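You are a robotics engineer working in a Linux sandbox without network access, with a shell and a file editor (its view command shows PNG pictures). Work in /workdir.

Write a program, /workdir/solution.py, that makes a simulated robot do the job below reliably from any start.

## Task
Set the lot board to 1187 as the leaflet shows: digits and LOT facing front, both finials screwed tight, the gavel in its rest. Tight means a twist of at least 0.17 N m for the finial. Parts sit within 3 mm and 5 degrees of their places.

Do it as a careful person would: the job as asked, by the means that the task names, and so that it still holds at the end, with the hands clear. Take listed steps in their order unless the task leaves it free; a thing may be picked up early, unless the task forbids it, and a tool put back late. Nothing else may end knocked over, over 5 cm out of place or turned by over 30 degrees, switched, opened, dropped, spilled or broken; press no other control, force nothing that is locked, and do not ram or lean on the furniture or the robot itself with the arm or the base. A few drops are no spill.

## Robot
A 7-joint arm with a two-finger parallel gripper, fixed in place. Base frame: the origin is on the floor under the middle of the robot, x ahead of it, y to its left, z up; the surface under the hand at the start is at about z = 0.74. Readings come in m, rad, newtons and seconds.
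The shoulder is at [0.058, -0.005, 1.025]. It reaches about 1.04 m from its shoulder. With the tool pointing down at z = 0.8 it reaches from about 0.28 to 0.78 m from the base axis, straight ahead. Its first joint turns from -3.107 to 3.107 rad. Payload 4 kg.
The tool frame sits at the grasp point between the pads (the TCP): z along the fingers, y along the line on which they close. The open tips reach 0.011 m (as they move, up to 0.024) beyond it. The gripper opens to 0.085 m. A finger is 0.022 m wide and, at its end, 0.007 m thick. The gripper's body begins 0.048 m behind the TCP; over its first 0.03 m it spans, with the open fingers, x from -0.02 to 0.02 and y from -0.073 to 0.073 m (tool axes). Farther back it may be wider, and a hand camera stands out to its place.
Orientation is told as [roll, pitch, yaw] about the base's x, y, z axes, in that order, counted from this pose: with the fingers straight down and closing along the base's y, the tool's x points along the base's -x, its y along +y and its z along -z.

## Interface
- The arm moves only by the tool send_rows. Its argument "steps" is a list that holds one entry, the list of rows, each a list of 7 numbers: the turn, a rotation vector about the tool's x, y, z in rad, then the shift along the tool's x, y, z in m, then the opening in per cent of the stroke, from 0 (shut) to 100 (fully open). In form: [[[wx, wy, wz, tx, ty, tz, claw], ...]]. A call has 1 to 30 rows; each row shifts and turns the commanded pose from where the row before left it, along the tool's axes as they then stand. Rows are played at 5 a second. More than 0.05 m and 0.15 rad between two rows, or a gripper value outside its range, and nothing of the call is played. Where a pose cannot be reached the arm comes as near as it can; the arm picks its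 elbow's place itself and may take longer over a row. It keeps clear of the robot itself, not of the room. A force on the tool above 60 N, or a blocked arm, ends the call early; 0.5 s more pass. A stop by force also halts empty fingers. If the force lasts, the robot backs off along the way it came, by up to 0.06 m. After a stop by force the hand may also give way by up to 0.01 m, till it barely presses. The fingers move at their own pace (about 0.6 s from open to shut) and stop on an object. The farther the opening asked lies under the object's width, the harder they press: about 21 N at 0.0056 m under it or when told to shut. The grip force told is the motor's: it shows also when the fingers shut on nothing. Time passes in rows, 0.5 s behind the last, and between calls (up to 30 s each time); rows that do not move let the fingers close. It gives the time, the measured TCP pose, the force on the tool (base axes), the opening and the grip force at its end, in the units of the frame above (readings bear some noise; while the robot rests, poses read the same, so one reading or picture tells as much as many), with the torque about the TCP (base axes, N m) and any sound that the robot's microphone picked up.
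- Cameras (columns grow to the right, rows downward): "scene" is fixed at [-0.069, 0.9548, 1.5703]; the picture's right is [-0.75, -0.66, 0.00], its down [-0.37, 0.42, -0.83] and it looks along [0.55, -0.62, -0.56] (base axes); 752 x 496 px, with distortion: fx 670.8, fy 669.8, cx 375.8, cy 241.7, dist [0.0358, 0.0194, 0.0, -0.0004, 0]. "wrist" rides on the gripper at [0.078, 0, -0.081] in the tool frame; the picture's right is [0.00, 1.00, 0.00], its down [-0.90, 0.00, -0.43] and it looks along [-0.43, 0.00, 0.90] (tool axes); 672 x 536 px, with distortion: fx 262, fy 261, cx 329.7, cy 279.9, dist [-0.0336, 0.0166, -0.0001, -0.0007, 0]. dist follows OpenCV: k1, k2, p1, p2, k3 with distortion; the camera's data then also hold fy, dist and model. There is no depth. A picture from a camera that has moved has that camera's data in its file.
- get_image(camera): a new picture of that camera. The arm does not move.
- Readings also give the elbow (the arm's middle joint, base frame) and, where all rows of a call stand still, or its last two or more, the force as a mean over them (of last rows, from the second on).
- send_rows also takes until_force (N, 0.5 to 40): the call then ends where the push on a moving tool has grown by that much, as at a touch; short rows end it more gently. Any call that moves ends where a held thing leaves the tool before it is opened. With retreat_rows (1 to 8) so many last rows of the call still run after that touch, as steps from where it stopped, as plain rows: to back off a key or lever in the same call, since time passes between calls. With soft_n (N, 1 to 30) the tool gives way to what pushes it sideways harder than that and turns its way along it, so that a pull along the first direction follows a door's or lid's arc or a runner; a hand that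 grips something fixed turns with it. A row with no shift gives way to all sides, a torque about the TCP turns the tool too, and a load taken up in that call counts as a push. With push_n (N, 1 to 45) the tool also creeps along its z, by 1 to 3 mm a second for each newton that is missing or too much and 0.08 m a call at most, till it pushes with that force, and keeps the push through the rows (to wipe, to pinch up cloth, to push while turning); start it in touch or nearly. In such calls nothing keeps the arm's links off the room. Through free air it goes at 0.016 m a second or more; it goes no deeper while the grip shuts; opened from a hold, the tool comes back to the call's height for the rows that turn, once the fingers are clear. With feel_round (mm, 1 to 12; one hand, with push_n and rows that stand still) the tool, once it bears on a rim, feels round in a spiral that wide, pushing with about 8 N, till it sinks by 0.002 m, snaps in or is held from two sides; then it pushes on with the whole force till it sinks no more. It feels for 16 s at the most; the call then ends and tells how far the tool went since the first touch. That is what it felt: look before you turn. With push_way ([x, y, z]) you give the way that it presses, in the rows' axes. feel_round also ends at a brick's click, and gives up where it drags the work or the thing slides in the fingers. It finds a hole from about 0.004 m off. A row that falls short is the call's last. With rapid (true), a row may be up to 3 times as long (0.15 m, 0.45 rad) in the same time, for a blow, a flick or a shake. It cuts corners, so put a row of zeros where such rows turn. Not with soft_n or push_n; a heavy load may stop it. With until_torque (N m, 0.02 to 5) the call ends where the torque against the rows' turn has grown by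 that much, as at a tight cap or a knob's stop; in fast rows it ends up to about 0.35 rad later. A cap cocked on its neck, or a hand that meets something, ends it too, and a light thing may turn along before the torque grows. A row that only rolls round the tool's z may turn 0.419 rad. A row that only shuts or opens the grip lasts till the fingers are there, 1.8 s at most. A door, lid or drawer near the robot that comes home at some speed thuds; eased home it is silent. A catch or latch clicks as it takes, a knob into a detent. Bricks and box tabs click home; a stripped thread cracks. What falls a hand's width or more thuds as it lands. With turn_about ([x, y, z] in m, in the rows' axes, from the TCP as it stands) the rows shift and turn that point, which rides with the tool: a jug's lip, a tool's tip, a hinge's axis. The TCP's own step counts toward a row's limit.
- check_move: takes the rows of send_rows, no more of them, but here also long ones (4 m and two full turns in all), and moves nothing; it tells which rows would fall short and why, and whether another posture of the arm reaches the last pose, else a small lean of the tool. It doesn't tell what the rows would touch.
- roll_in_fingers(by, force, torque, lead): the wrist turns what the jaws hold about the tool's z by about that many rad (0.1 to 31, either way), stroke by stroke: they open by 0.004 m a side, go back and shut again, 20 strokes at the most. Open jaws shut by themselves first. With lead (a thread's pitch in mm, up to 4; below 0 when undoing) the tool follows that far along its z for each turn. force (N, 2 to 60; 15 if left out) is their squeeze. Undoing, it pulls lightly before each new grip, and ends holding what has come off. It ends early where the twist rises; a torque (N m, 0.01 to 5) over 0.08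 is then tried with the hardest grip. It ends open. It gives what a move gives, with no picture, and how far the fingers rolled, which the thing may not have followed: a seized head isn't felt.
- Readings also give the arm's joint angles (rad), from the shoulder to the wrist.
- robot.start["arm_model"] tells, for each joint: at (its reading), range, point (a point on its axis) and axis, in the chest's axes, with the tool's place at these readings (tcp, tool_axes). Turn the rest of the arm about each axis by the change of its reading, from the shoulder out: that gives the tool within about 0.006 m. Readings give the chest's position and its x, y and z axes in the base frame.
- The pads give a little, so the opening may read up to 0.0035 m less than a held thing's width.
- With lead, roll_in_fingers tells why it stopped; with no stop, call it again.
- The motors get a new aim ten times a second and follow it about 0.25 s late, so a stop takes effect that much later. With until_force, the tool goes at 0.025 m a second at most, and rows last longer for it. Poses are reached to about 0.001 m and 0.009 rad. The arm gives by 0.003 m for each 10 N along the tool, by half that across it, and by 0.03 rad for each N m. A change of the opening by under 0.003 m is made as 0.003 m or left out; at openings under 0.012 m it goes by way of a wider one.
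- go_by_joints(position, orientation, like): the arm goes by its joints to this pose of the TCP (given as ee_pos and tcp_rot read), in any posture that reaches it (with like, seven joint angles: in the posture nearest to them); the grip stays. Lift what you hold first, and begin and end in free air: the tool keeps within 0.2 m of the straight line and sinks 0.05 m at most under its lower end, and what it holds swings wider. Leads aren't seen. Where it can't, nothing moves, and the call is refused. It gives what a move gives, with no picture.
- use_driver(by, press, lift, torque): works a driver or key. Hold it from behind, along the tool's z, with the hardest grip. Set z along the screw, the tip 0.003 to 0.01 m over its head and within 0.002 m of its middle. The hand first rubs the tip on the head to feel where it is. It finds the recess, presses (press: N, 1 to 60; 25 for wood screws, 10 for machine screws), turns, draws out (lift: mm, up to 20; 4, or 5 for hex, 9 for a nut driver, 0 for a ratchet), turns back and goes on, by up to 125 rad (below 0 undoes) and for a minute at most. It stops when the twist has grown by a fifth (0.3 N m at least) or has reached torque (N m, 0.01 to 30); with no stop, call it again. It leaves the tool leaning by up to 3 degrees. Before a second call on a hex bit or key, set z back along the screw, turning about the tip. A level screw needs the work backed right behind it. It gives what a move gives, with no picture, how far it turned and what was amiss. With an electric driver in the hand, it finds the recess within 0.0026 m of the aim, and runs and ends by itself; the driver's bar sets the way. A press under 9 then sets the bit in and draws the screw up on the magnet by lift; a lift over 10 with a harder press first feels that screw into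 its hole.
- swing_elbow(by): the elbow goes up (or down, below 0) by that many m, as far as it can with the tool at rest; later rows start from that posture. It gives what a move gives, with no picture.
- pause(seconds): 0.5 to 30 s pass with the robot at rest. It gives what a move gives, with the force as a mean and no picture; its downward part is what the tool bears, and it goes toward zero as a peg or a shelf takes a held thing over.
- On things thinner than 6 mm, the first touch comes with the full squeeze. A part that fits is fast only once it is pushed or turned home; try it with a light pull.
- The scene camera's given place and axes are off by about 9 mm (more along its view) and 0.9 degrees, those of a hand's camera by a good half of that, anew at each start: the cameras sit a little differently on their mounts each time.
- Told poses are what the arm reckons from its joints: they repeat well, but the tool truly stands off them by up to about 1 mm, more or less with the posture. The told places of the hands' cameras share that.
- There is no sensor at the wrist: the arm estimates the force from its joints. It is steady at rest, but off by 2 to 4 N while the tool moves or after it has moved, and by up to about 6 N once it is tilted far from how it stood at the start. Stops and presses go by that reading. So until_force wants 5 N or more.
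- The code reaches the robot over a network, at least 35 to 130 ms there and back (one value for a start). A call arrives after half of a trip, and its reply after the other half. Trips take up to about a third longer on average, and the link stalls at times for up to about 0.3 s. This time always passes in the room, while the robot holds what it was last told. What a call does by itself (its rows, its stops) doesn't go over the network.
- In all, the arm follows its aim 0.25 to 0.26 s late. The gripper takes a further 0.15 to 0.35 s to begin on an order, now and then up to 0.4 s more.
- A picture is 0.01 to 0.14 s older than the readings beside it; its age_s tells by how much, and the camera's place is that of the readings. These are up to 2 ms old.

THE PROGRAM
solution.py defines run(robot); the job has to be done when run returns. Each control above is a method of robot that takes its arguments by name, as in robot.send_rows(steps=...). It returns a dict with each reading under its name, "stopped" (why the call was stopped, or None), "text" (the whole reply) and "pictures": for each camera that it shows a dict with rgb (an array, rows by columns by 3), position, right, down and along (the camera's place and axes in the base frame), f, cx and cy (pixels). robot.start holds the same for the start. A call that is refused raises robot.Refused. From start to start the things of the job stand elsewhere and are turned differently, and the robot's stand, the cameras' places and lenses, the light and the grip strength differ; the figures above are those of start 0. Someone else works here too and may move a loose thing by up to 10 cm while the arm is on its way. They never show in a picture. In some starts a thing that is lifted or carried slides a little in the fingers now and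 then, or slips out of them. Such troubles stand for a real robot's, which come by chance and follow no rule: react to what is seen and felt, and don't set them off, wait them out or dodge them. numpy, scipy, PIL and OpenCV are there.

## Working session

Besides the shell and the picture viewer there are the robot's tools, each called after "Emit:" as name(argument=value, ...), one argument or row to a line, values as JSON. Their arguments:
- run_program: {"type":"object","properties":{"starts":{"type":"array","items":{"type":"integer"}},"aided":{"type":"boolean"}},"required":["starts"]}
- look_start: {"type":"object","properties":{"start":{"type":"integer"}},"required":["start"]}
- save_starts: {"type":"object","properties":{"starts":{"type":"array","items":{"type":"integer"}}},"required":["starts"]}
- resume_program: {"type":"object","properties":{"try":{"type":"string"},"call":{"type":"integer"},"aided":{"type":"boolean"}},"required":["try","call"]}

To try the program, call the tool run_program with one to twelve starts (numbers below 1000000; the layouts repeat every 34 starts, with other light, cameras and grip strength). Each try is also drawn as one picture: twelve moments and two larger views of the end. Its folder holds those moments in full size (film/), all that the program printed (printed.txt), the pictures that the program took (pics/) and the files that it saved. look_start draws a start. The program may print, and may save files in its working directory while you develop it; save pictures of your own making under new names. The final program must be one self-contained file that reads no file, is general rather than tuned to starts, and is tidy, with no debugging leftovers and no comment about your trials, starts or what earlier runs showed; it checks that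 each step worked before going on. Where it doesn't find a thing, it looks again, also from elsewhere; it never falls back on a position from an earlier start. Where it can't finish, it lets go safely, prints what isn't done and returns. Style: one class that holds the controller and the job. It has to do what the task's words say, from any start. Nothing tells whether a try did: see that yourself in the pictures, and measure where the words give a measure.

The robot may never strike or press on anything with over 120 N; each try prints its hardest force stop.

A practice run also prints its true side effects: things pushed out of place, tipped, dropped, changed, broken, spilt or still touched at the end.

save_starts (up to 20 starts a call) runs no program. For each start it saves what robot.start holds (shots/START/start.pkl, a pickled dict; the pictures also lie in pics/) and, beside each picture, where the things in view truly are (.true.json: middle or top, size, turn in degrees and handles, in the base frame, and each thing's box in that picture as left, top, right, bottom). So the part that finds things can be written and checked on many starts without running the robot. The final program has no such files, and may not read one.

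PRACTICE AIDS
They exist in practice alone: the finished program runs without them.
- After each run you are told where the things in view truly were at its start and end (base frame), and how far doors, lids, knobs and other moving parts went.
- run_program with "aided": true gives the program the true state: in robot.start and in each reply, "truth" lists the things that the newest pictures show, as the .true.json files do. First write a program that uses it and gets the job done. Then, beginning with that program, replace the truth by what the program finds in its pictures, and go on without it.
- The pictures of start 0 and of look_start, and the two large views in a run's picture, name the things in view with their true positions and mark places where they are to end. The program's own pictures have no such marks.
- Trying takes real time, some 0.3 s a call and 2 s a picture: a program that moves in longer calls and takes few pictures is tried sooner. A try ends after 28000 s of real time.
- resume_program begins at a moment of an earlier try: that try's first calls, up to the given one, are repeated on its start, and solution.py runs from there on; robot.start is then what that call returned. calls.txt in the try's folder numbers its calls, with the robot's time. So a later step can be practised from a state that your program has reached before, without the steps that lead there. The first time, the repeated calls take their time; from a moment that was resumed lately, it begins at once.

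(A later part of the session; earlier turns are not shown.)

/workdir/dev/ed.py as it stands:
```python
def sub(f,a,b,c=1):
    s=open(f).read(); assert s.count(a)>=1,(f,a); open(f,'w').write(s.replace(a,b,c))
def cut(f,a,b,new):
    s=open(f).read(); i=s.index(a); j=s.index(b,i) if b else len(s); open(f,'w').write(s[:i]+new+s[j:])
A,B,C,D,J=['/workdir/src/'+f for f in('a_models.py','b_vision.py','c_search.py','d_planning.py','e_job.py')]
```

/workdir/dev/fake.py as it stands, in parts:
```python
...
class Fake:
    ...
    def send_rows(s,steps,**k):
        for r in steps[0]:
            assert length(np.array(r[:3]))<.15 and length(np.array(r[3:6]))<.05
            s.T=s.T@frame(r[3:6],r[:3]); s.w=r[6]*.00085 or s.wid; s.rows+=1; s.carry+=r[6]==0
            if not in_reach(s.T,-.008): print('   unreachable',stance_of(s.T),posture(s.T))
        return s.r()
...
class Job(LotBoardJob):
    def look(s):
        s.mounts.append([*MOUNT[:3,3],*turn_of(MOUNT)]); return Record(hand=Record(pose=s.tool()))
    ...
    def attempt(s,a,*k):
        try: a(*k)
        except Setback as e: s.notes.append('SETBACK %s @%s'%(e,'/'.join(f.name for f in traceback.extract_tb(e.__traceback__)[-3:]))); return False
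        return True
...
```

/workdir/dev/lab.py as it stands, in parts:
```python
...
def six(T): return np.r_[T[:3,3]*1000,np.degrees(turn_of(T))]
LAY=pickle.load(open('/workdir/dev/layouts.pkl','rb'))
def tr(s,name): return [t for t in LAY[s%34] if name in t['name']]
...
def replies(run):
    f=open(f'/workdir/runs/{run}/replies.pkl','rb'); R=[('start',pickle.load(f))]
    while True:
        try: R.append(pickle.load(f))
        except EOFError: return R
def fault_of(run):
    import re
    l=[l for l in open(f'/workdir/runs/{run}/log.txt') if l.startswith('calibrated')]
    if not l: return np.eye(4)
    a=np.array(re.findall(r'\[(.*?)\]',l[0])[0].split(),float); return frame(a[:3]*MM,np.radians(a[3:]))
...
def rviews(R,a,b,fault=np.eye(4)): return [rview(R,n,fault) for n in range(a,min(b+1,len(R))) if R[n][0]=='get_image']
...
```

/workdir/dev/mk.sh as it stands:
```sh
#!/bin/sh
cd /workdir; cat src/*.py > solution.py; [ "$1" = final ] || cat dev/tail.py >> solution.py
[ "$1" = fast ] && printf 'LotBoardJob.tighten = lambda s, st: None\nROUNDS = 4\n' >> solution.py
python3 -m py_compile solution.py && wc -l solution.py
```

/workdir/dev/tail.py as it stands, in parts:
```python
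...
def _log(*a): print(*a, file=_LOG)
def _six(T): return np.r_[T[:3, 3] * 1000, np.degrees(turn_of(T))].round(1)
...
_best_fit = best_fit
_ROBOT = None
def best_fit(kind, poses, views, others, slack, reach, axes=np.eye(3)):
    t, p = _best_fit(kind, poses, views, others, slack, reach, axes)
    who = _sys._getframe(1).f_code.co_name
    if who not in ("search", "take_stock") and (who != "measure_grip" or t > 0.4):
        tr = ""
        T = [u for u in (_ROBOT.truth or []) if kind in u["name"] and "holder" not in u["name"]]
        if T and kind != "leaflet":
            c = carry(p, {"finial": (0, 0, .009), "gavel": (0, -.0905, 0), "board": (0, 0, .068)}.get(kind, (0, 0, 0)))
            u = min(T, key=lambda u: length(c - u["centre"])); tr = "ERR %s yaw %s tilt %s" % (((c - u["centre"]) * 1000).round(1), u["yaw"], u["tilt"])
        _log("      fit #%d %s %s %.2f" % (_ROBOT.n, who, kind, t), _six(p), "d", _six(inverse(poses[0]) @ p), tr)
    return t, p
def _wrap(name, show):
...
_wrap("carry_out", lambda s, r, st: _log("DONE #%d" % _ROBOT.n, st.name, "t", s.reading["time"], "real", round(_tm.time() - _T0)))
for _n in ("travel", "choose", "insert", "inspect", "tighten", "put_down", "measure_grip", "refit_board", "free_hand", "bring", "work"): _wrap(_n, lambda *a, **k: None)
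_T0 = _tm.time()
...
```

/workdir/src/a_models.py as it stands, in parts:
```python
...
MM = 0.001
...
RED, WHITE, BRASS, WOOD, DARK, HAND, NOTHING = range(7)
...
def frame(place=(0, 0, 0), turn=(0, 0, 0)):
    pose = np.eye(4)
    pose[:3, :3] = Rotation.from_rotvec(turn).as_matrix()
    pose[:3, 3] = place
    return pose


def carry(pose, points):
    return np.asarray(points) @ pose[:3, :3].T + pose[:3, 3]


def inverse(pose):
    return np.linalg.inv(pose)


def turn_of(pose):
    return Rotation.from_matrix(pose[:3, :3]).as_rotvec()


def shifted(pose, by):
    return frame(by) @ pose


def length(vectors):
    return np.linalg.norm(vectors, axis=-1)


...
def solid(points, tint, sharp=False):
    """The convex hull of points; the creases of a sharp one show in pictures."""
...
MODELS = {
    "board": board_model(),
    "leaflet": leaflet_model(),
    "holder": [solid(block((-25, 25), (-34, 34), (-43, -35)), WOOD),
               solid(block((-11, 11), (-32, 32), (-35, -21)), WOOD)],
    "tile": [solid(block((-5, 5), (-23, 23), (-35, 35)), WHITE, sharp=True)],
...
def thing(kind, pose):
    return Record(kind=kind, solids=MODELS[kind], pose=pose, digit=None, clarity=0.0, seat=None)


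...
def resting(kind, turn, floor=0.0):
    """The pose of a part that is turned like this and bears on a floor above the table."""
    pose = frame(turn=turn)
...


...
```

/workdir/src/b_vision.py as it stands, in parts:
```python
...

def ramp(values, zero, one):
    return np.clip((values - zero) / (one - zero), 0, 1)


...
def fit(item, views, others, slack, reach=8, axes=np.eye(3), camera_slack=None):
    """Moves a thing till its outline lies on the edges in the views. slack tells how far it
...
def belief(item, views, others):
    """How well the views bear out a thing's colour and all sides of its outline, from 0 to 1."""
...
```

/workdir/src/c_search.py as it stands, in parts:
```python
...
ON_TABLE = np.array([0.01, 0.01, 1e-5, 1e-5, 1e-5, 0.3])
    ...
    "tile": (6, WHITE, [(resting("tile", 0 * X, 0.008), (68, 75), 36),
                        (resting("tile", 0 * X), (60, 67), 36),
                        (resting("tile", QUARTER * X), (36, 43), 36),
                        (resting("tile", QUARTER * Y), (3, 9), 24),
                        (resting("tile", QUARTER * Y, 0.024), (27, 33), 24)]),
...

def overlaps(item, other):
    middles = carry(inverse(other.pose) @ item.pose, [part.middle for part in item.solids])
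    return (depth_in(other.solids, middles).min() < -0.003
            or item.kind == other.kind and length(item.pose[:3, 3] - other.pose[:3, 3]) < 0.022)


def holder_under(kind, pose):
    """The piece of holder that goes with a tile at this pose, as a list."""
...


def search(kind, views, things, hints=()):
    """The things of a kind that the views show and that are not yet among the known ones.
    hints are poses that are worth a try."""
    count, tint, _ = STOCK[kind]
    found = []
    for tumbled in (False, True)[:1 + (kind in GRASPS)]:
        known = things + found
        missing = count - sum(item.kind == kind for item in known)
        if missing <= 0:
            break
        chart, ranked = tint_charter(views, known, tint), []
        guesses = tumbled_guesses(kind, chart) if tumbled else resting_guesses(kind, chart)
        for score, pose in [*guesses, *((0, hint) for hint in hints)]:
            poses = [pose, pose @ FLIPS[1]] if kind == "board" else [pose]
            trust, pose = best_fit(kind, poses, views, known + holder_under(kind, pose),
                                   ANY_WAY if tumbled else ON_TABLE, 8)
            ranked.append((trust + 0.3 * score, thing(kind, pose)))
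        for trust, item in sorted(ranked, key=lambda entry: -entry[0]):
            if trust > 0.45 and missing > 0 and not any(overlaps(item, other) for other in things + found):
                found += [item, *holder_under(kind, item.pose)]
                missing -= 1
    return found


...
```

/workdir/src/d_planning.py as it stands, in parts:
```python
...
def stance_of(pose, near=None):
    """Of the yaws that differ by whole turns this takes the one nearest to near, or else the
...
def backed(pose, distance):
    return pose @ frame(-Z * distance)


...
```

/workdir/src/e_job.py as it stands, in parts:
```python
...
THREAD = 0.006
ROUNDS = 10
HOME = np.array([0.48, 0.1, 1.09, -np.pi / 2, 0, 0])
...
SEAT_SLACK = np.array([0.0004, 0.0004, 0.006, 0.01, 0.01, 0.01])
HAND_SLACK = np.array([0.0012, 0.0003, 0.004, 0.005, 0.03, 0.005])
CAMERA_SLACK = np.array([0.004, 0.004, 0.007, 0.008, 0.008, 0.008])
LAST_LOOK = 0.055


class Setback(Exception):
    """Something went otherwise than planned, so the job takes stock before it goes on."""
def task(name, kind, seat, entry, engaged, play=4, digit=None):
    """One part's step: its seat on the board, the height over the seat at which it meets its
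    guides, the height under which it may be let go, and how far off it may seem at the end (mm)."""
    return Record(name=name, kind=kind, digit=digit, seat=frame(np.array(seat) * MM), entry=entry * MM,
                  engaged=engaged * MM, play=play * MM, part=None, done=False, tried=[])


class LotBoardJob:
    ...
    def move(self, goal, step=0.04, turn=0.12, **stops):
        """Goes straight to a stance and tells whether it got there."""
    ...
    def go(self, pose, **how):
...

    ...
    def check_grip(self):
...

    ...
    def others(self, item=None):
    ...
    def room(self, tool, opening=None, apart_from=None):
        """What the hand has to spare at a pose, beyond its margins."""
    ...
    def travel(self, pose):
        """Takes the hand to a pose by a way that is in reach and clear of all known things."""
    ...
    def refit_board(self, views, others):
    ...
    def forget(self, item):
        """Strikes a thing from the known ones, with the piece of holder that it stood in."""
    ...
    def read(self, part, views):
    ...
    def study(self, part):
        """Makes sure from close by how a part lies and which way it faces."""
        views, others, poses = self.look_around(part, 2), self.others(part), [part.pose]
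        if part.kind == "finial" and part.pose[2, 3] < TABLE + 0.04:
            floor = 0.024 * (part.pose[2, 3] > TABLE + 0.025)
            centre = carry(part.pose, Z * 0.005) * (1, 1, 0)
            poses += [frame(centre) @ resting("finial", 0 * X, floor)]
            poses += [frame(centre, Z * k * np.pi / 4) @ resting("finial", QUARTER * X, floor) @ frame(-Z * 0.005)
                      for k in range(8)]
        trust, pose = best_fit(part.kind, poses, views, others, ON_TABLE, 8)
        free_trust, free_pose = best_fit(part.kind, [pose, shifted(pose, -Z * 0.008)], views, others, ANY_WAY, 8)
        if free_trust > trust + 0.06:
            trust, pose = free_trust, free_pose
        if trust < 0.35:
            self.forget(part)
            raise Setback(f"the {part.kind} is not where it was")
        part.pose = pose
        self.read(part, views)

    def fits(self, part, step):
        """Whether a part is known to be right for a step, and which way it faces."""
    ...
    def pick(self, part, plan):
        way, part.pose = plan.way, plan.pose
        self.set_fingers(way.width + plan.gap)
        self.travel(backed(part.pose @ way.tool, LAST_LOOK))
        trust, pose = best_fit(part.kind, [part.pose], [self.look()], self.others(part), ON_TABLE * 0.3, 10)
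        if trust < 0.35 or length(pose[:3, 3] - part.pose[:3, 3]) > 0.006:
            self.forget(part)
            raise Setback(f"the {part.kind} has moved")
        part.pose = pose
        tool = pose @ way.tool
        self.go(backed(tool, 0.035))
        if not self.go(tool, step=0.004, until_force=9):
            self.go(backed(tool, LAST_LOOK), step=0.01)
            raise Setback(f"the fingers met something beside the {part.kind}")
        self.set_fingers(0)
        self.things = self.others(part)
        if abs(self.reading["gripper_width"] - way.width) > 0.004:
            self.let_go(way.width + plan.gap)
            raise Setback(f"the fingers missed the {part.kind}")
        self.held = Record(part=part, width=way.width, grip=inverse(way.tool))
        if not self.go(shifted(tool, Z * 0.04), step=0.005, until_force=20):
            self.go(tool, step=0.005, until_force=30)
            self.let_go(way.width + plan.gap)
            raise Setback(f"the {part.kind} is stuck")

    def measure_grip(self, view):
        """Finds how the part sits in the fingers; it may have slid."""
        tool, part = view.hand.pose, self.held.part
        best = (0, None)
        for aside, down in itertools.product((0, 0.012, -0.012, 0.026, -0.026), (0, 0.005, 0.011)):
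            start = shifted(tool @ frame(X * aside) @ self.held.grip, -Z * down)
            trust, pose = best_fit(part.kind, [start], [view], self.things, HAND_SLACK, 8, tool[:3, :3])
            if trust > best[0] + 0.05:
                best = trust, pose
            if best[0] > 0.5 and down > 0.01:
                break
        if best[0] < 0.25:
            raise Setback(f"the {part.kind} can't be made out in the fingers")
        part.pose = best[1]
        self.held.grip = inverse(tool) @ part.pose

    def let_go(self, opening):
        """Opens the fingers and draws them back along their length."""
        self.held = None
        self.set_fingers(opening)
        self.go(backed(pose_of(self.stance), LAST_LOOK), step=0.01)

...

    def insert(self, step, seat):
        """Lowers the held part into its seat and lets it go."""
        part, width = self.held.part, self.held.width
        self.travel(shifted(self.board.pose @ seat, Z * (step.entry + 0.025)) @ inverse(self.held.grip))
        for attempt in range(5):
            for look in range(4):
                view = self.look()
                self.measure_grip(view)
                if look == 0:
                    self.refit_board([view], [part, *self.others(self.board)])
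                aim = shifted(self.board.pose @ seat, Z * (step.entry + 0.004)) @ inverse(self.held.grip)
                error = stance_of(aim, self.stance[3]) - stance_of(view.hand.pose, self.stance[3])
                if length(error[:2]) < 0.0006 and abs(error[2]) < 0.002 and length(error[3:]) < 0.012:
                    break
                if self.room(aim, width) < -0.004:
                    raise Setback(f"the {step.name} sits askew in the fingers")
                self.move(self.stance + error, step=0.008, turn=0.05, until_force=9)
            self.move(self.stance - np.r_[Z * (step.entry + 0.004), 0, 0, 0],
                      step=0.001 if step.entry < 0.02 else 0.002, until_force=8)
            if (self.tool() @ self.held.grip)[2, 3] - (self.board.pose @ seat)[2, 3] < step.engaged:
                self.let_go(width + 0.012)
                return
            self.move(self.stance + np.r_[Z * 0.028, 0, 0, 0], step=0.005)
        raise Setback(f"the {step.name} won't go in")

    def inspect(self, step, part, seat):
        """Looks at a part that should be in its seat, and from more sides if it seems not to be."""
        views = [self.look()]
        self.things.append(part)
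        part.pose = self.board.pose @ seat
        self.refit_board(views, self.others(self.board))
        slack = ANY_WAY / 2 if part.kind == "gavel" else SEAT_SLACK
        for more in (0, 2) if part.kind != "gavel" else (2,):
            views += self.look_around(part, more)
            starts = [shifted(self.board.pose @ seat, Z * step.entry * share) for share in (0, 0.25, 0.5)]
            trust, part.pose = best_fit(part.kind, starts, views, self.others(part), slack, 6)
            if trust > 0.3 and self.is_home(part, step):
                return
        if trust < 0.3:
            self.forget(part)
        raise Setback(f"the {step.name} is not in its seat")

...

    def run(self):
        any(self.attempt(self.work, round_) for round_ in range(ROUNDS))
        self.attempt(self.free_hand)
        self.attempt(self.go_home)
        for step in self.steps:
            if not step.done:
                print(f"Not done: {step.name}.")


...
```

View /tmp/v/a.jpg

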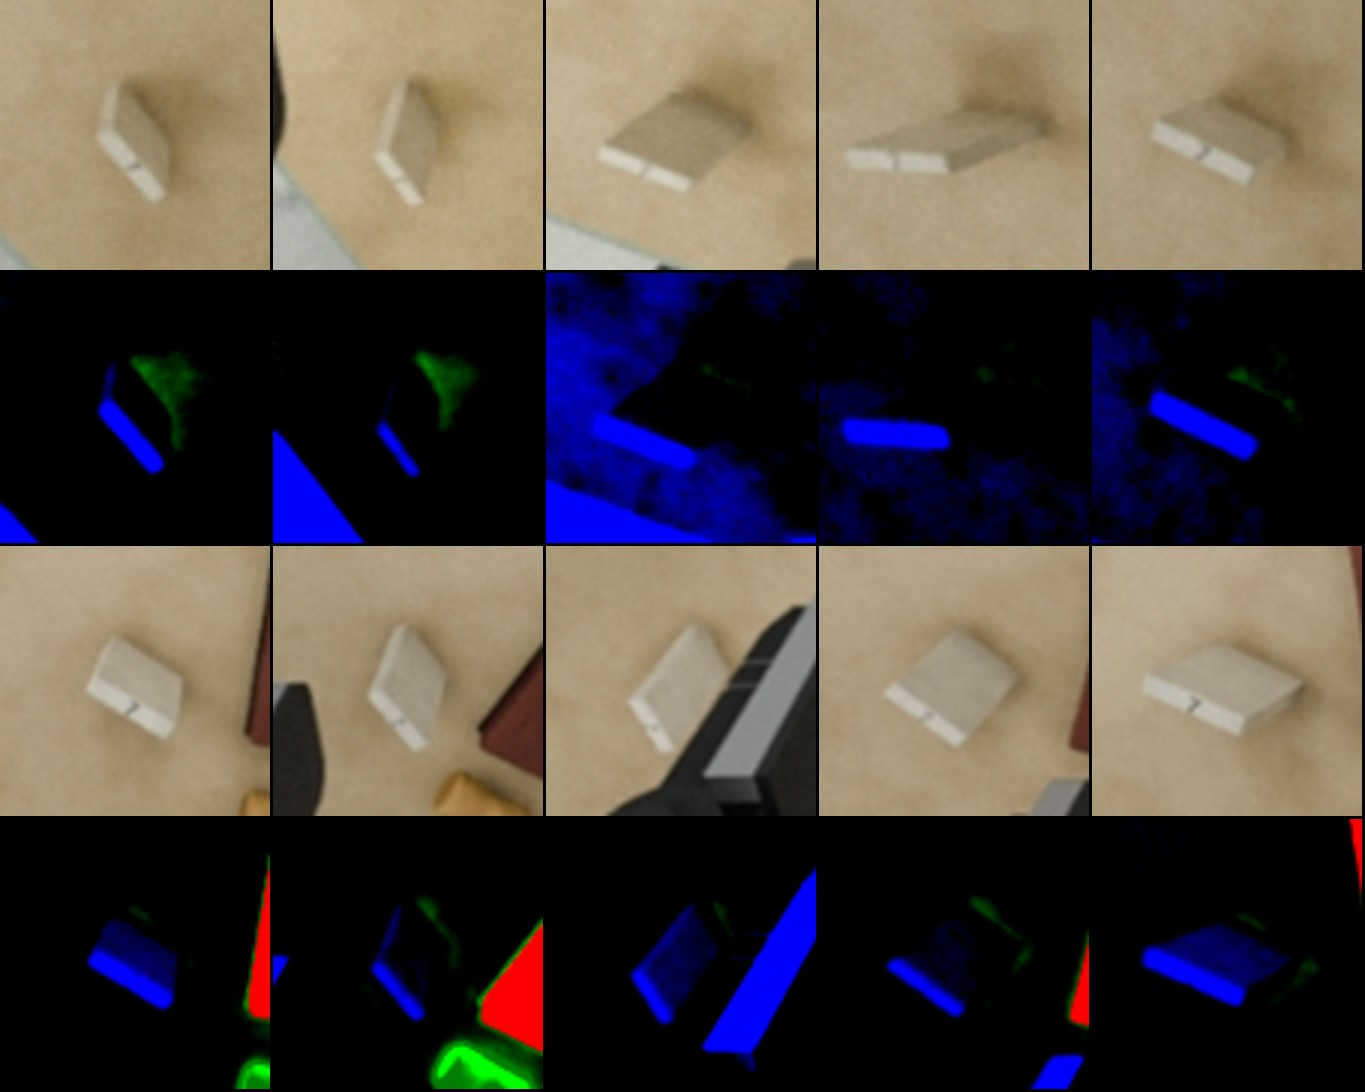

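```bash
cd /workdir; grep -v "swing_elbow\|measure_grip\|refit_b\| move " runs/011_start0/log.txt | cut -c1-190 | head -64;
```

```text
   #1 go_by_joints  [0.5, -0.3, -0.1] [-0.05, 0.15, -0.04] 0.0852
calibrated 14 [-0.9  8.5 -4.4 -0.1  0.2 -0.1] [579.9 150.1 740.   -0.    0.    0. ]
  stock #30 board None 0.0 [579.9 150.1 740.   -0.    0.    0. ]
  stock #30 leaflet None 0.0 [806.9  35.9 740.    0.    0.   -1.2]
  stock #30 tile 4 0.8 [534.3 359.2 783.    0.    0.   -6.7]
  stock #30 tile None 0.37 [659.4 375.7 783.   -0.    0.  -10.4]
  stock #30 tile 8 0.84 [658.9 499.4 783.    0.   -0.    2.5]
  stock #30 tile None 0.28 [657.1 437.7 783.    0.    0.  -11.2]
  stock #30 tile 7 0.8 [548.8 482.3 783.    0.    0.   -6.5]
  stock #30 tile 1 0.82 [541.6 420.7 783.    0.    0.   -6.7]
  stock #30 rail None 0.44 [745.6 -50.2 755.    0.   -0.    3.4]
  stock #30 gavel None 0.0 [487.8 -88.3 757.6   3.2   0.1   2.2]
  stock #30 finial None 0.0 [683.5 -19.6 747.    0.    0.   -0.7]
  stock #30 finial None 0.0 [ 666.6 -107.9  747.     0.    -0.    -1.2]
      fit #35 study tile 0.45 [541.3 420.9 783.    0.   -0.   -6.8] d [-0.3  0.1  0.   0.  -0.  -0.2] ERR [-0.7 -0.1  0. ] yaw -97.0 tilt 0
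      fit #35 study tile 0.55 [541.7 420.9 782.2  -0.1   0.5  -6.8] d [ 0.4  0.  -0.8 -0.1  0.5  0.1] ERR [-0.3 -0.1 -0.8] yaw -97.0 tilt 0
  studied #35 tile 1 0.94 [541.7 420.9 782.2  -0.1   0.5  -6.8]
  plan tile 1 of 1187 grasp [ 0.  0. 31.] [ 0.  0. -1.] gap 0.018 at [ 0.54  0.42  0.81 -1.69 -0.    0.01] to seat [ 0.62  0.23  0.83 -1.57 -0.    0.  ]
      fit #38 pick tile 0.73 [541.  421.1 782.2  -0.1   0.5  -6.8] d [-0.7  0.1 -0.   0.   0.  -0.1] ERR [-1.   0.1 -0.8] yaw -97.0 tilt 0
  picked #42 0.01 20.8
      fit #52 inspect tile 0.86 [620.3 228.5 798.8  -0.2   0.3  -0.1] d [ 0.2  0.2 -0.2 -0.2  0.3 -0. ] ERR [ 0.3 -0.5 -0.2] yaw -90.0 tilt 0
DONE #52 tile 1 of 1187 t 109.6 real 254
      fit #58 study tile 0.30 [657.8 438.1 783.    0.    0.  -10.4] d [0.6 0.5 0.  0.  0.  0.8] ERR [-4.2  1.1 -0. ] yaw -88.0 tilt 0
      fit #58 study tile 0.25 [656.6 436.8 784.1  -1.8   1.1 -11. ] d [-0.9 -1.5  1.1 -1.9  1.  -0.6] ERR [-5.4 -0.2  1.1] yaw -88.0 tilt 0
SETBACK #58 in study the tile is not where it was
  stock #77 board None 0.0 [579.7 150.1 740.1  -0.    0.   -0. ]
  stock #77 leaflet None 0.0 [806.9  35.9 740.    0.    0.   -1.2]
  stock #77 tile 4 0.8 [534.3 359.2 783.    0.    0.   -6.7]
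  stock #77 tile None 0.37 [659.4 375.7 783.   -0.    0.  -10.4]
  stock #77 tile 8 0.84 [658.9 499.4 783.    0.   -0.    2.5]
  stock #77 tile 7 0.8 [548.8 482.3 783.    0.    0.   -6.5]
  stock #77 rail None 0.44 [745.6 -50.2 755.    0.   -0.    3.4]
  stock #77 gavel None 0.0 [487.8 -88.3 757.6   3.2   0.1   2.2]
  stock #77 finial None 0.0 [683.5 -19.6 747.    0.    0.   -0.7]
  stock #77 finial None 0.0 [ 666.6 -107.9  747.     0.    -0.    -1.2]
  stock #77 tile 3 0.81 [661.5 437.7 783.   -0.   -0.    2. ]
      fit #82 study tile 0.25 [660.  376.3 783.   -0.    0.  -10.4] d [ 0.5  0.6 -0.   0.   0.   0.1] ERR [-4.   0.3  0. ] yaw -88.0 tilt 0
      fit #82 study tile 0.26 [659.  375.  784.2  -2.    1.1 -10.8] d [-0.7 -1.4  1.2 -2.1  0.9 -0.4] ERR [-5.  -1.   1.2] yaw -88.0 tilt 0
SETBACK #82 in study the tile is not where it was
  stock #100 board None 0.0 [579.9 150.  740.1  -0.    0.    0.1]
  stock #100 leaflet None 0.0 [806.9  35.9 740.    0.    0.   -1.2]
  stock #100 tile 4 0.8 [534.3 359.2 783.    0.    0.   -6.7]
  stock #100 tile 8 0.84 [658.9 499.4 783.    0.   -0.    2.5]
  stock #100 rail None 0.44 [745.6 -50.2 755.    0.   -0.    3.4]
  stock #100 gavel None 0.0 [487.8 -88.3 757.6   3.2   0.1   2.2]
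  stock #100 finial None 0.0 [683.5 -19.6 747.    0.    0.   -0.7]
  stock #100 finial None 0.0 [ 666.6 -107.9  747.     0.    -0.    -1.2]
  stock #100 tile 3 0.81 [661.5 437.7 783.   -0.   -0.    2. ]
  stock #100 tile 1 0.7 [664.2 375.6 783.    0.   -0.    2.2]
  stock #100 tile None 0.38 [548.8 482.2 783.   -0.   -0.  173.1]
      fit #105 study tile 0.78 [663.6 375.5 783.    0.   -0.    2.3] d [-0.6 -0.1  0.  -0.  -0.   0.1] ERR [-0.4 -0.5 -0. ] yaw -88.0 tilt 0
      fit #105 study tile 0.78 [664.  375.6 782.9   0.1  -0.7   2.6] d [ 0.4  0.1 -0.1  0.1 -0.7  0.3] ERR [ 0.  -0.4 -0.1] yaw -88.0 tilt 0
  studied #105 tile 1 0.96 [663.6 375.5 783.    0.   -0.    2.3]
  plan tile 2 of 1187 grasp [ 0. -3. 32.] [ 0.    0.14 -0.99] gap 0.018 at [ 0.66  0.37  0.81 -1.53  0.14  0.01] to seat [ 0.62  0.17  0.83 -1.57  0.14  0.  ]
      fit #110 pick tile 0.78 [664.3 375.5 783.    0.   -0.    2.2] d [ 0.7 -0.  -0.   0.   0.  -0.1] ERR [ 0.3 -0.5 -0. ] yaw -88.0 tilt 0
  picked #114 0.01 20.7
      fit #124 inspect tile 0.86 [620.3 176.  800.5  -0.1   0.2  -0.1] d [ 0.2  0.1  1.4 -0.1  0.2 -0.1] ERR [0.3 0.  1.5] yaw -90.0 tilt 0
DONE #124 tile 2 of 1187 t 231.5 real 417
      fit #130 study tile 0.76 [658.5 499.2 783.   -0.   -0.    2.4] d [-0.4 -0.1 -0.  -0.  -0.  -0.1] ERR [-0.5  0.2 -0. ] yaw -88.0 tilt 0
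      fit #130 study tile 0.79 [659.1 499.3 782.1  -0.   -0.    2.6] d [ 0.5  0.1 -0.9 -0.  -0.   0.1] ERR [ 0.1  0.3 -0.9] yaw -88.0 tilt 0
  studied #130 tile 8 0.96 [658.5 499.2 783.   -0.   -0.    2.4]
  plan tile 3 of 1187 grasp [ 0. -7. 32.] [ 0.    0.41 -0.91] gap 0.018 at [ 0.66  0.49  0.81 -1.53  0.42  0.02] to seat [ 0.62  0.12  0.83 -1.57  0.42 -0.  ]
      fit #133 pick tile 0.98 [659.3 499.  783.   -0.   -0.    2.3] d [ 0.8 -0.2 -0.  -0.   0.  -0.1] ERR [ 0.3  0.  -0. ] yaw -88.0 tilt 0
  picked #137 0.01 20.8
```

```bash
cd /workdir; awk '/SETBACK/{f=1} f' runs/011_start28/log.txt | grep -v "swing_elbow\|stock.*\(board\|leaflet\|rail\|gavel\|finial\)" | cut -c1-190 | head -50; for s in 1 4 21 22 6 8; do grep -c "False" runs/011_start$s/log.txt; done
```

```text
SETBACK #142 in insert the tile 3 of 1187 won't go in
   #147 send_rows stopped in row 3: the held thing left the tool; the commanded pose is now the measured one [1.9, -1.9, 1.5] [0.23, 0.38, 0.46] 0.0
SETBACK #147 in move the part slipped out of the fingers
  stock #166 tile 3 0.89 [715.4 275.6 783.    0.    0.    3.4]
  stock #166 tile 7 0.75 [500.9 440.7 783.    0.   -0.    6. ]
  stock #166 tile 4 0.79 [513.9 317.6 783.   -0.   -0.    6.2]
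  stock #166 tile None 0.14 [373.6  29.3 766.8 -93.8  11.6  16.1]
      fit #171 study tile 0.32 [372.9  28.9 766.8 -93.8  11.8  15.9] d [-0.7  0.3 -0.4  0.1  0.2  0. ] ERR [-6.1 -1.1  3.8] yaw -88.0 tilt 90
      fit #171 study tile 0.41 [377.3  30.5 763.  -90.2   1.7   4.2] d [  5.4   2.1   1.7   4.1   0.9 -13.8] ERR [-1.7  0.5  0. ] yaw -88.0 tilt 90
  studied #171 tile None 0.04 [377.3  30.5 763.  -90.2   1.7   4.2]
  plan tile 3 of 1187 grasp [  0. -17.  27.] [ 0.    0.71 -0.71] gap 0.018 at [ 0.38  0.06  0.78 -1.52 -0.79  0.03] to rest [ 0.37 -0.31  0.8  -2.62  0.39 -0.68]
      fit #176 pick tile 0.15 [377.3  30.8 763.  -90.2   1.8   4. ] d [ 0.1 -0.   0.3  0.   0.2  0. ] ERR [-1.7  0.8  0. ] yaw -88.0 tilt 90
SETBACK #176 in pick the tile has moved
  stock #195 tile 3 0.89 [715.4 275.6 783.    0.    0.    3.4]
  stock #195 tile 7 0.75 [500.9 440.7 783.    0.   -0.    6. ]
  stock #195 tile 4 0.79 [513.9 317.6 783.   -0.   -0.    6.2]
  stock #195 tile None 0.23 [ 374.    25.2  782.7 -115.4   22.7   30.8]
      fit #199 study tile 0.10 [ 370.1   24.4  782.7 -113.7   27.9   27.6] d [-3.2  2.2  0.1  2.8  3.9  2.2] ERR [-8.9 -5.6 19.7] yaw -88.0 tilt 90
      fit #199 study tile 0.13 [ 369.2   25.5  775.1 -104.4   24.9   26.2] d [ 3.1  5.7  4.4  9.  -3.2 -2.4] ERR [-9.8 -4.5 12.1] yaw -88.0 tilt 90
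SETBACK #199 in study the tile is not where it was
   #201 go_by_joints  [1.4, -0.6, -1.6] [-0.01, 0.19, -0.12] 0.0852
  stock #219 tile 3 0.89 [715.4 275.6 783.    0.    0.    3.4]
  stock #219 tile 7 0.75 [500.9 440.7 783.    0.   -0.    6. ]
  stock #219 tile 4 0.79 [513.9 317.6 783.   -0.   -0.    6.2]
  stock #219 tile None 0.05 [379.4  30.8 763.   90.    1.1   1.1]
      fit #223 study tile 0.37 [378.7  30.9 763.   90.    1.2   1.2] d [-0.6 -0.  -0.2  0.   0.2 -0. ] ERR [-0.3  0.9 -0. ] yaw -88.0 tilt 90
      fit #223 study tile 0.36 [378.5  31.2 762.6  90.7   1.    0.9] d [-0.2 -0.4 -0.3  0.7 -0.3 -0.1] ERR [-0.5  1.2 -0.4] yaw -88.0 tilt 90
  studied #223 tile None 0.0 [378.7  30.9 763.   90.    1.2   1.2]
  plan tile 3 of 1187 grasp [ 0. 17. 27.] [ 0.   -0.71 -0.71] gap 0.018 at [ 0.38  0.    0.78 -4.69  0.79  0.02] to rest [ 0.37 -0.31  0.8  -2.62  0.39 -0.68]
      fit #229 pick tile 0.19 [379.2  32.6 763.   90.    1.3   1.3] d [ 0.6  0.  -1.7  0.   0.2 -0. ] ERR [ 0.2  2.6 -0. ] yaw -88.0 tilt 90
SETBACK #229 in pick the tile has moved
   #231 go_by_joints  [0.8, -2.2, -1.1] [0.36, 0.12, -0.11] 0.0276
1
3
0
0
0
0
```

```bash
cd /workdir; cat > /tmp/e.py <<'EOF'
import sys; sys.path.insert(0,'/workdir/dev')
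from ed import *
cut(C,'def best_fit(','def overlaps','''def upturned(pose):
    """Of a tile just the face that is turned up; the others take on the colour of the mat."""
    axis = abs(pose[2, :3]).argmax()
    corners, side = MODELS["tile"][0].points / MM, np.sign(pose[2, axis])
    corners[:, axis] = side * np.maximum(side * corners[:, axis], corners[:, axis].max() - 0.3)
    return Record(pose=pose, solids=[solid(corners, WHITE)])


def best_fit(kind, poses, views, others, slack, reach):
    """Fits a thing from each of the poses; gives the best belief and its pose."""
    results = []
    for pose in poses:
        if kind == "tile":
            face = upturned(pose)
            fit(face, views, others, np.minimum(slack, (1, 1, 1, 0.03, 0.03, 1)), reach)
            pose = face.pose
        trial = thing(kind, pose)
        fit(trial, views, others, slack, reach)
        trust = belief(trial, views, others)
        if kind == "tile":
            trust = (trust + 2 * belief(upturned(trial.pose), views, others)) / 3
        results.append((trust, trial.pose))
    return max(results, key=lambda result: result[0])


''')
EOF
cp -r src /tmp/src_011; python3 /tmp/e.py
cat > dev/t_stock.py <<'EOF'
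"""tile search on recorded surveys: t_stock.py kind [runs]"""
import sys; sys.path.insert(0,'/workdir/dev')
from lab import *
import re
from multiprocessing import Pool
kind=sys.argv[1]
def surveys(run):
    L=open(f'runs/{run}/log.txt').read().split('\n'); S_={}
    for l in L:
        m=re.match(r'  stock #(\d+) (board|leaflet) .*?\[(.*)\]',l)
        if m:
            a=np.array(m[3].split(),float); S_.setdefault(int(m[1]),[]).append(thing(m[2],frame(a[:3]*MM,np.radians(a[3:]))))
    return S_
def job(a):
    run,n,first=a; known=surveys(run)[n]; R=replies(run); F=fault_of(run)
    V=rviews(R,0 if first else n-22,n,F); V=V if first else V[-9:]
    T={}
    for v in V:
        for t in v.truth or []:
            if kind in t['name'] and 'holder' not in t['name']: T[tuple(np.round(t['centre'],2))]=t
    T=list(T.values()); b=known[0].pose if known[0].kind=='board' else known[1].pose
    seated=[t for t in T if kind=='tile' and abs(carry(inverse(b),t['centre'])[0]-.04)<.003 and abs(t['centre'][2]-.799)<.002 and t['tilt']<3]
    known+=[thing('tile',frame(t['centre'],turn_of(b))) for t in seated]; T=[t for t in T if not any(t is s for s in seated)]
    t0=time.process_time(); found=[f for f in search(kind,V,known) if f.kind==kind]; o=[]
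    for f in found:
        c=carry(f.pose,{"finial":(0,0,.009),"gavel":(0,-.0905,0)}.get(kind,(0,0,0)))
        t=min(T,key=lambda t:length(c-t['centre'])) if T else None; e=length(c-t['centre'])*1000 if t else 999
        tr_=best_fit(kind,[f.pose],V,known+[g for g in found if g is not f]+holder_under(kind,f.pose),ON_TABLE,4)[0]
        o.append('%.1f(%.2f)'%(e,tr_) if e<15 else 'FALSE%s(%.2f)'%(six(f.pose)[:3].round(),tr_))
        if e<15: T=[u for u in T if u is not t]
    return '%s #%d %s MISSED %s %.0fs'%(run,n,' '.join(o),[(t['centre'],t['tilt']) for t in T],time.process_time()-t0)
runs=sys.argv[2:] or [r for r in sorted(os.listdir('runs')) if r[:3] in('011',)]
jobs=[(r,n,k==0) for r in runs for k,n in enumerate(surveys(r))]
with Pool(2) as p:
    for l in p.imap(job,jobs): print(l,flush=True)
EOF
OMP_NUM_THREADS=1 OPENBLAS_NUM_THREADS=1 timeout 570 python3 dev/t_stock.py tile
```

```text
011_start0 #30 0.5(0.78) 0.6(0.75) 0.4(0.71) 0.2(0.73) 0.3(0.78) 0.6(0.72) MISSED [] 13s
011_start0 #77 0.5(0.86) 0.4(0.80) 0.8(0.81) 0.3(0.79) 0.4(0.80) MISSED [] 10s
011_start0 #100 0.5(0.79) 0.4(0.81) 0.5(0.75) 0.1(0.73) 0.3(0.68) MISSED [] 10s
011_start1 #30 0.6(0.84) 0.8(0.84) 0.6(0.77) 1.2(0.75) 1.5(0.73) 1.2(0.75) MISSED [] 16s
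011_start10 #30 1.2(0.74) 1.2(0.74) 1.7(0.71) 0.6(0.73) 1.1(0.70) 1.4(0.63) MISSED [] 14s
011_start10 #143 0.7(0.76) 0.9(0.74) FALSE[598.  56. 783.](0.36) MISSED [([0.601, 0.052, 0.799], 0)] 10s
011_start10 #175 1.1(0.70) 1.7(0.68) 1.1(0.64) MISSED [] 10s
011_start10 #209 1.0(0.73) 1.1(0.70) 0.9(0.69) MISSED [] 10s
011_start19 #29 1.6(0.72) 2.1(0.73) 2.1(0.74) 2.2(0.71) 2.0(0.62) 2.1(0.65) MISSED [] 17s
011_start19 #179 2.2(0.73) 1.4(0.68) 1.3(0.60) MISSED [] 11s
011_start19 #209 1.3(0.73) 2.1(0.71) 1.3(0.59) MISSED [] 10s
011_start19 #241 1.8(0.72) 2.6(0.64) 1.6(0.60) MISSED [] 11s
011_start21 #29 0.3(0.77) 0.4(0.74) 0.3(0.74) 0.2(0.72) 0.7(0.69) 0.6(0.65) MISSED [] 15s
011_start22 #29 2.0(0.83) 1.2(0.81) 1.6(0.68) 2.0(0.67) 1.3(0.76) 1.6(0.71) MISSED [] 15s
011_start28 #30 1.0(0.75) 0.6(0.72) 1.4(0.66) 1.5(0.66) 1.5(0.65) 1.5(0.65) MISSED [] 11s
011_start28 #166 1.6(0.78) 1.4(0.77) 0.7(0.72) 1.0(0.72) MISSED [] 8s
011_start28 #195 1.9(0.75) 2.0(0.71) 1.1(0.69) 1.5(0.71) MISSED [] 7s
011_start28 #219 1.4(0.75) 0.5(0.72) 0.7(0.64) 1.7(0.61) MISSED [] 8s
011_start4 #29 1.2(0.65) 1.3(0.65) 0.5(0.64) 0.7(0.63) 1.1(0.59) 0.7(0.56) MISSED [] 17s
011_start6 #30 0.1(0.71) 0.3(0.80) 0.7(0.73) 0.8(0.80) 0.3(0.75) 0.7(0.73) MISSED [] 15s
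011_start8 #30 1.2(0.75) 1.2(0.77) 1.1(0.74) 0.9(0.68) 0.7(0.67) 2.1(0.62) MISSED [] 15s
```

```bash
cd /workdir; cat > /tmp/e.py <<'EOF'
import sys; sys.path.insert(0,'/workdir/dev')
from ed import *
sub(C,'''                        (resting("tile", 0 * X), (60, 67), 36),
''','''                        (resting("tile", 0 * X), (60, 67), 36),
                        (resting("tile", 0 * X, 0.024), (84, 91), 36),
''')
sub(C,'trust, pose = best_fit(kind, poses, views, known + holder_under(kind, pose),','trust, pose = best_fit(kind, poses, views, known + holder_under(kind, pose),')
sub(B,'digit=None, clarity=0.0, seat=None' if 0 else 'def ramp','def ramp')
sub(A,'digit=None, clarity=0.0, seat=None)','digit=None, clarity=0.0, seat=None, views=[])')
sub(J,'''        part.pose = pose
        self.read(part, views)

    def fits''','''        part.pose, part.views = pose, views
        self.read(part, views)

    def fits''')
cut(J,'        trust, pose = best_fit(part.kind, [part.pose], [self.look()]','        self.go(backed(tool, 0.035))','''        view, others = self.look(), self.others(part)
        trust, pose = best_fit(part.kind, [part.pose], [view], others, ON_TABLE * 0.3, 10)
        if trust < 0.35 or length(pose[:3, 3] - part.pose[:3, 3]) > 0.006:
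            self.forget(part)
            raise Setback(f"the {part.kind} has moved")
        part.pose = best_fit(part.kind, [part.pose], [view, *part.views], others, ON_TABLE * 0.3, 3)[1]
        tool = part.pose @ way.tool
''')
sub(J,'self.held = Record(part=part, width=way.width, grip=inverse(way.tool))','self.held = Record(part=part, width=way.width, grip=inverse(way.tool), taken=inverse(self.tool()) @ part.pose)')
cut(J,'    def measure_grip(self, view):','    def let_go','''    def measure_grip(self, view):
        """Finds how the part sits in the fingers: it may have slid down since it was taken."""
        tool, part = view.hand.pose, self.held.part
        across = np.cross(tool[:3, 1], Z) / length(np.cross(tool[:3, 1], Z))
        axes, results = np.column_stack([across, tool[:3, 1], np.cross(across, tool[:3, 1])]), []
        for slack in HAND_SLACKS:
            for down in (0, 0.005, 0.01, 0.016):
                trial = thing(part.kind, shifted(tool @ self.held.taken, -Z * down))
                fit(trial, [view], self.things, slack, 8, axes)
                results.append((belief(trial, [view], self.things) - 5 * down - 20 * slack[0], trial.pose))
            trust, pose = max(results, key=lambda result: result[0])
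            if trust > 0.5:
                break
        if trust < 0.2:
            raise Setback(f"the {part.kind} can't be made out in the fingers")
        part.pose, self.held.grip = pose, inverse(tool) @ pose

''')
sub(J,'HAND_SLACK = np.array([0.0012, 0.0003, 0.004, 0.005, 0.03, 0.005])','HAND_SLACKS = np.array([(0.0005, 0.0003, 0.004, 0.005, 0.005, 0.005), (0.004, 0.0003, 0.004, 0.005, 0.1, 0.005)])')
cut(J,'    def insert(self, step, seat):','    def inspect','''    def line_up(self, step, seat):
        """Brings the held part right over its seat, a little above its guides."""
        part = self.held.part
        for _ in range(3):
            view = self.look()
            self.measure_grip(view)
            self.refit_board([view], [part, *self.others(self.board)])
            aim = shifted(self.board.pose @ seat, Z * (step.entry + 0.004)) @ inverse(self.held.grip)
            if self.room(aim, self.held.width) < -0.004:
                raise Setback(f"the {step.name} sits askew in the fingers")
            if length(turn_of(inverse(aim) @ view.hand.pose)) < 0.04:
                break
            self.go(shifted(aim, Z * HOVER), step=0.008, turn=0.05, until_force=9)
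        for height in (0.004, 0):
            error = stance_of(shifted(aim, Z * height), self.stance[3]) - stance_of(self.tool(), self.stance[3])
            self.move(self.stance + error, step=0.006, turn=0.05, until_force=9)

    def feel_in(self):
        """Lets the held part, which bears on a rim, feel round for the way in."""
        self.reading = self.robot.send_rows(steps=[[[0] * 7] * 3], push_n=7, feel_round=3,
                                            push_way=(-self.tool()[2, :3]).tolist())
        self.stance = stance_of(self.tool(), self.stance[3])
        self.check_grip()

    def insert(self, step, seat):
        """Lowers the held part into its seat and lets it go."""
        def is_in():
            return (self.tool() @ self.held.grip)[2, 3] - (self.board.pose @ seat)[2, 3] < step.engaged

        self.travel(shifted(self.board.pose @ seat, Z * (step.entry + 0.004 + HOVER)) @ inverse(self.held.grip))
        for _ in range(3):
            self.line_up(step, seat)
            top = self.stance[2] + HOVER
            self.move(self.stance - np.r_[Z * (step.entry + 0.004), 0, 0, 0],
                      step=0.001 if step.entry < 0.02 else 0.002, until_force=8)
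            if not is_in():
                self.feel_in()
            if is_in():
                return self.let_go(self.held.width + 0.012)
            self.move(np.r_[self.stance[:2], top, self.stance[3:]], step=0.005)
        raise Setback(f"the {step.name} won't go in")

''')
sub(J,'LAST_LOOK = 0.055\n','LAST_LOOK = 0.055\nHOVER = 0.02\n')
cut(J,'    def run(self):','        self.attempt(self.free_hand)','''    def run(self):
        for round_ in itertools.count():
            step = next((step for step in self.steps if not step.done), None)
            if step is None or step.setbacks >= PATIENCE:
                break
            step.setbacks += 1
            self.attempt(self.work, round_)
''')
sub(J,'done=False, tried=[])','done=False, tried=[], setbacks=0)')
sub(J,'ROUNDS = 10','PATIENCE = 9')
T='/workdir/dev/tail.py'
sub(T,'def best_fit(kind, poses, views, others, slack, reach, axes=np.eye(3)):\n    t, p = _best_fit(kind, poses, views, others, slack, reach, axes)','''def _err(kind, p):
    T = [u for u in (_ROBOT.truth or []) if kind in u["name"] and "holder" not in u["name"]]
    if not T or kind == "leaflet": return ""
    c = carry(p, {"finial": (0, 0, .009), "gavel": (0, -.0905, 0), "board": (0, 0, .068)}.get(kind, (0, 0, 0)))
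    u = min(T, key=lambda u: length(c - u["centre"])); return "ERR %s yaw %s tilt %s" % (((c - u["centre"]) * 1000).round(1), u["yaw"], u["tilt"])
def best_fit(kind, poses, views, others, slack, reach):
    t, p = _best_fit(kind, poses, views, others, slack, reach)''')
cut(T,'        tr = ""\n','        _log("      fit','        tr = _err(kind, p)\n')
sub(T,'for _n in ("travel", "choose", "insert", "inspect", "tighten", "put_down", "measure_grip",','''_wrap("measure_grip", lambda s, r, v: _log("      grip #%d %.2f" % (_ROBOT.n, belief(s.held.part, [v], s.things)), _six(s.held.part.pose), "d", _six(inverse(s.held.taken) @ s.held.grip), _err(s.held.part.kind, s.held.part.pose)))
for _n in ("travel", "choose", "insert", "inspect", "tighten", "put_down",''')
sub('/workdir/dev/mk.sh','ROUNDS = 4','PATIENCE = 3')
EOF
python3 /tmp/e.py; dev/mk.sh fast; cat dev/fake.py | head -70
```

```text
1469 solution.py
import sys; sys.path.insert(0,'/workdir/dev')
from lab import *
import re,traceback
WORD={'one':'1','three':'3','four':'4','seven':'7','eight':'8'}
def layout(s):
    """true things, completed from runs"""
    T={(t['name'],tuple(t['centre'])):t for t in LAY[s]}; leaf=None
    for d in sorted(glob.glob('/workdir/runs/0[0-9][0-9]_start*')):
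        if int(d.split('start')[1])%34==s and os.path.exists(d+'/log.txt'):
            for l in open(d+'/log.txt'):
                if ' leaflet None' in l and leaf is None and '008_' not in d:
                    a=np.array(re.findall(r'\[(.*?)\]',l)[0].split(),float); leaf=thing('leaflet',frame(a[:3]*MM,np.radians(a[3:])))
    out=[]
    for t in T.values():
        a=from_truth(t)
        if a is None or a.kind=='holder': continue
        if a.kind=='tile': a.digit=WORD[t['name'].split()[1]]; out+=holder_under('tile',a.pose)
        if a.kind=='finial' and t['tilt']>45: a.pose=frame(np.array(t['centre'])*(1,1,0),Z*np.radians(t['yaw']))@resting('finial',QUARTER*X)@frame(-Z*.009)
        if a.kind=='gavel': a.pose=frame(a.pose[:3,3]*(1,1,0),Z*np.radians(t['yaw']+90))@resting('gavel',.055*X)
        a.clarity=1; out.append(a)
    if not any(a.kind=='leaflet' for a in out) and leaf: out.append(leaf)
    return out
class Fake:
    class Refused(Exception): pass
    def __init__(s): s.T=pose_of(np.array([.444,.12,1.03,0,0,0])); s.w=.085; s.rows=0; s.job=None; s.start=s.r(); s.wid=0; s.carry=0
    def r(s,text=''):
        w=s.T[:3,3]-WRIST*s.T[:3,2]
        return dict(ee_pos=s.T[:3,3].copy(),tcp_rot=Rotation.from_matrix((s.T@DOWN)[:3,:3]).as_euler('xyz'),gripper_width=s.w,stopped=None,text=text,elbow=(w+SHOULDER)/2,ft_force=[0,0,0])
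    def send_rows(s,steps,**k):
        for r in steps[0]:
            assert length(np.array(r[:3]))<.15 and length(np.array(r[3:6]))<.05
            s.T=s.T@frame(r[3:6],r[:3]); s.w=r[6]*.00085 or s.wid; s.rows+=1; s.carry+=r[6]==0
            if not in_reach(s.T,-.008): print('   unreachable',stance_of(s.T),posture(s.T))
        return s.r()
    def go_by_joints(s,position,orientation,like): s.T=pose_of(np.r_[position,orientation[2],0,0]); return s.r()
    def roll_in_fingers(s,**k): s.w=.036; return s.r('torque asked for')
class Job(LotBoardJob):
    def look(s):
        s.mounts.append([*MOUNT[:3,3],*turn_of(MOUNT)]); return Record(hand=Record(pose=s.tool()))
    def read(s,p,v):
        if len(v)<2: s.notes.append('%s views %d'%(p.kind,len(v)))
    def pick(s,part,plan):
        s.robot.wid=plan.way.width; a=stance_of(plan.pose@plan.way.tool); b=stance_of((s.board.pose@plan.seat if plan.rest is None else plan.rest)@plan.way.tool)
        s.notes.append('%s%d>%d%s%s'%(part.kind[0],np.degrees(length(a[4:])),np.degrees(length(b[4:])),'R'*(plan.rest is not None),'!'*(plan.gap<.015)+'!!'*(s.caution<1))); super().pick(part,plan)
    def put_down(s,rest):
        p=s.held.part; super().put_down(rest)
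        if p.kind=='finial' and rest[2,2]>.8: p.pose=frame(rest[:3,3]*(1,1,0))@resting('finial',0*X)
    def attempt(s,a,*k):
        try: a(*k)
        except Setback as e: s.notes.append('SETBACK %s @%s'%(e,'/'.join(f.name for f in traceback.extract_tb(e.__traceback__)[-3:]))); return False
        return True
def run1(s,things=None):
    things=things or layout(s)
    kinds=[a.kind for a in things]
    rb=Fake(); J=Job(rb); J.notes=[]
    if 'board' not in kinds: return 'no board'
    J.steps=[st for st in J.steps if any(a.kind==st.kind and a.digit==st.digit for a in things)]
    S.search=lambda kind,v,known,h=(): [a for a in things if (a.kind==kind or kind=='tile' and a.kind=='holder') and not any(a is b for b in known)]
    S.best_fit=lambda kind,poses,*a: (.9,poses[0]); S.fit=lambda *a,**k: np.eye(4); S.ROUNDS=1; S.print=lambda *a:None
    t=time.time(); J.run(); return ' '.join(n for n in J.notes if 'views 9' not in n)+' rows %d carry %d %.0fs'%(rb.rows,rb.carry,time.time()-t)+('' if 'leaflet' in kinds else ' (no leaflet)')
if __name__=='__main__':
    for s in map(int,sys.argv[1:]) if sys.argv[1:] else range(34): print(s,run1(s),flush=True)
```

```bash
cd /workdir; sed -i 's/S.ROUNDS=1;/S.PATIENCE=1; S.belief=lambda *a:.9;/' dev/fake.py; sed -i 's/step.setbacks/step.rounds/g; s/setbacks=0/rounds=0/' src/e_job.py; dev/mk.sh fast; python3 dev/fake.py 0 19
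```

```text
1469 solution.py
0 t0>0 t8>8 t24>24 t0>0 r0>0 f0>0 f0>0 g14>13 rows 881 carry 390 7s
19 t0>0 t0>0 t7>8 t0>0 r0>0 f12>12 f17>17R f0>0R f34>43R f0>0 g14>13 rows 1134 carry 519 11s
```

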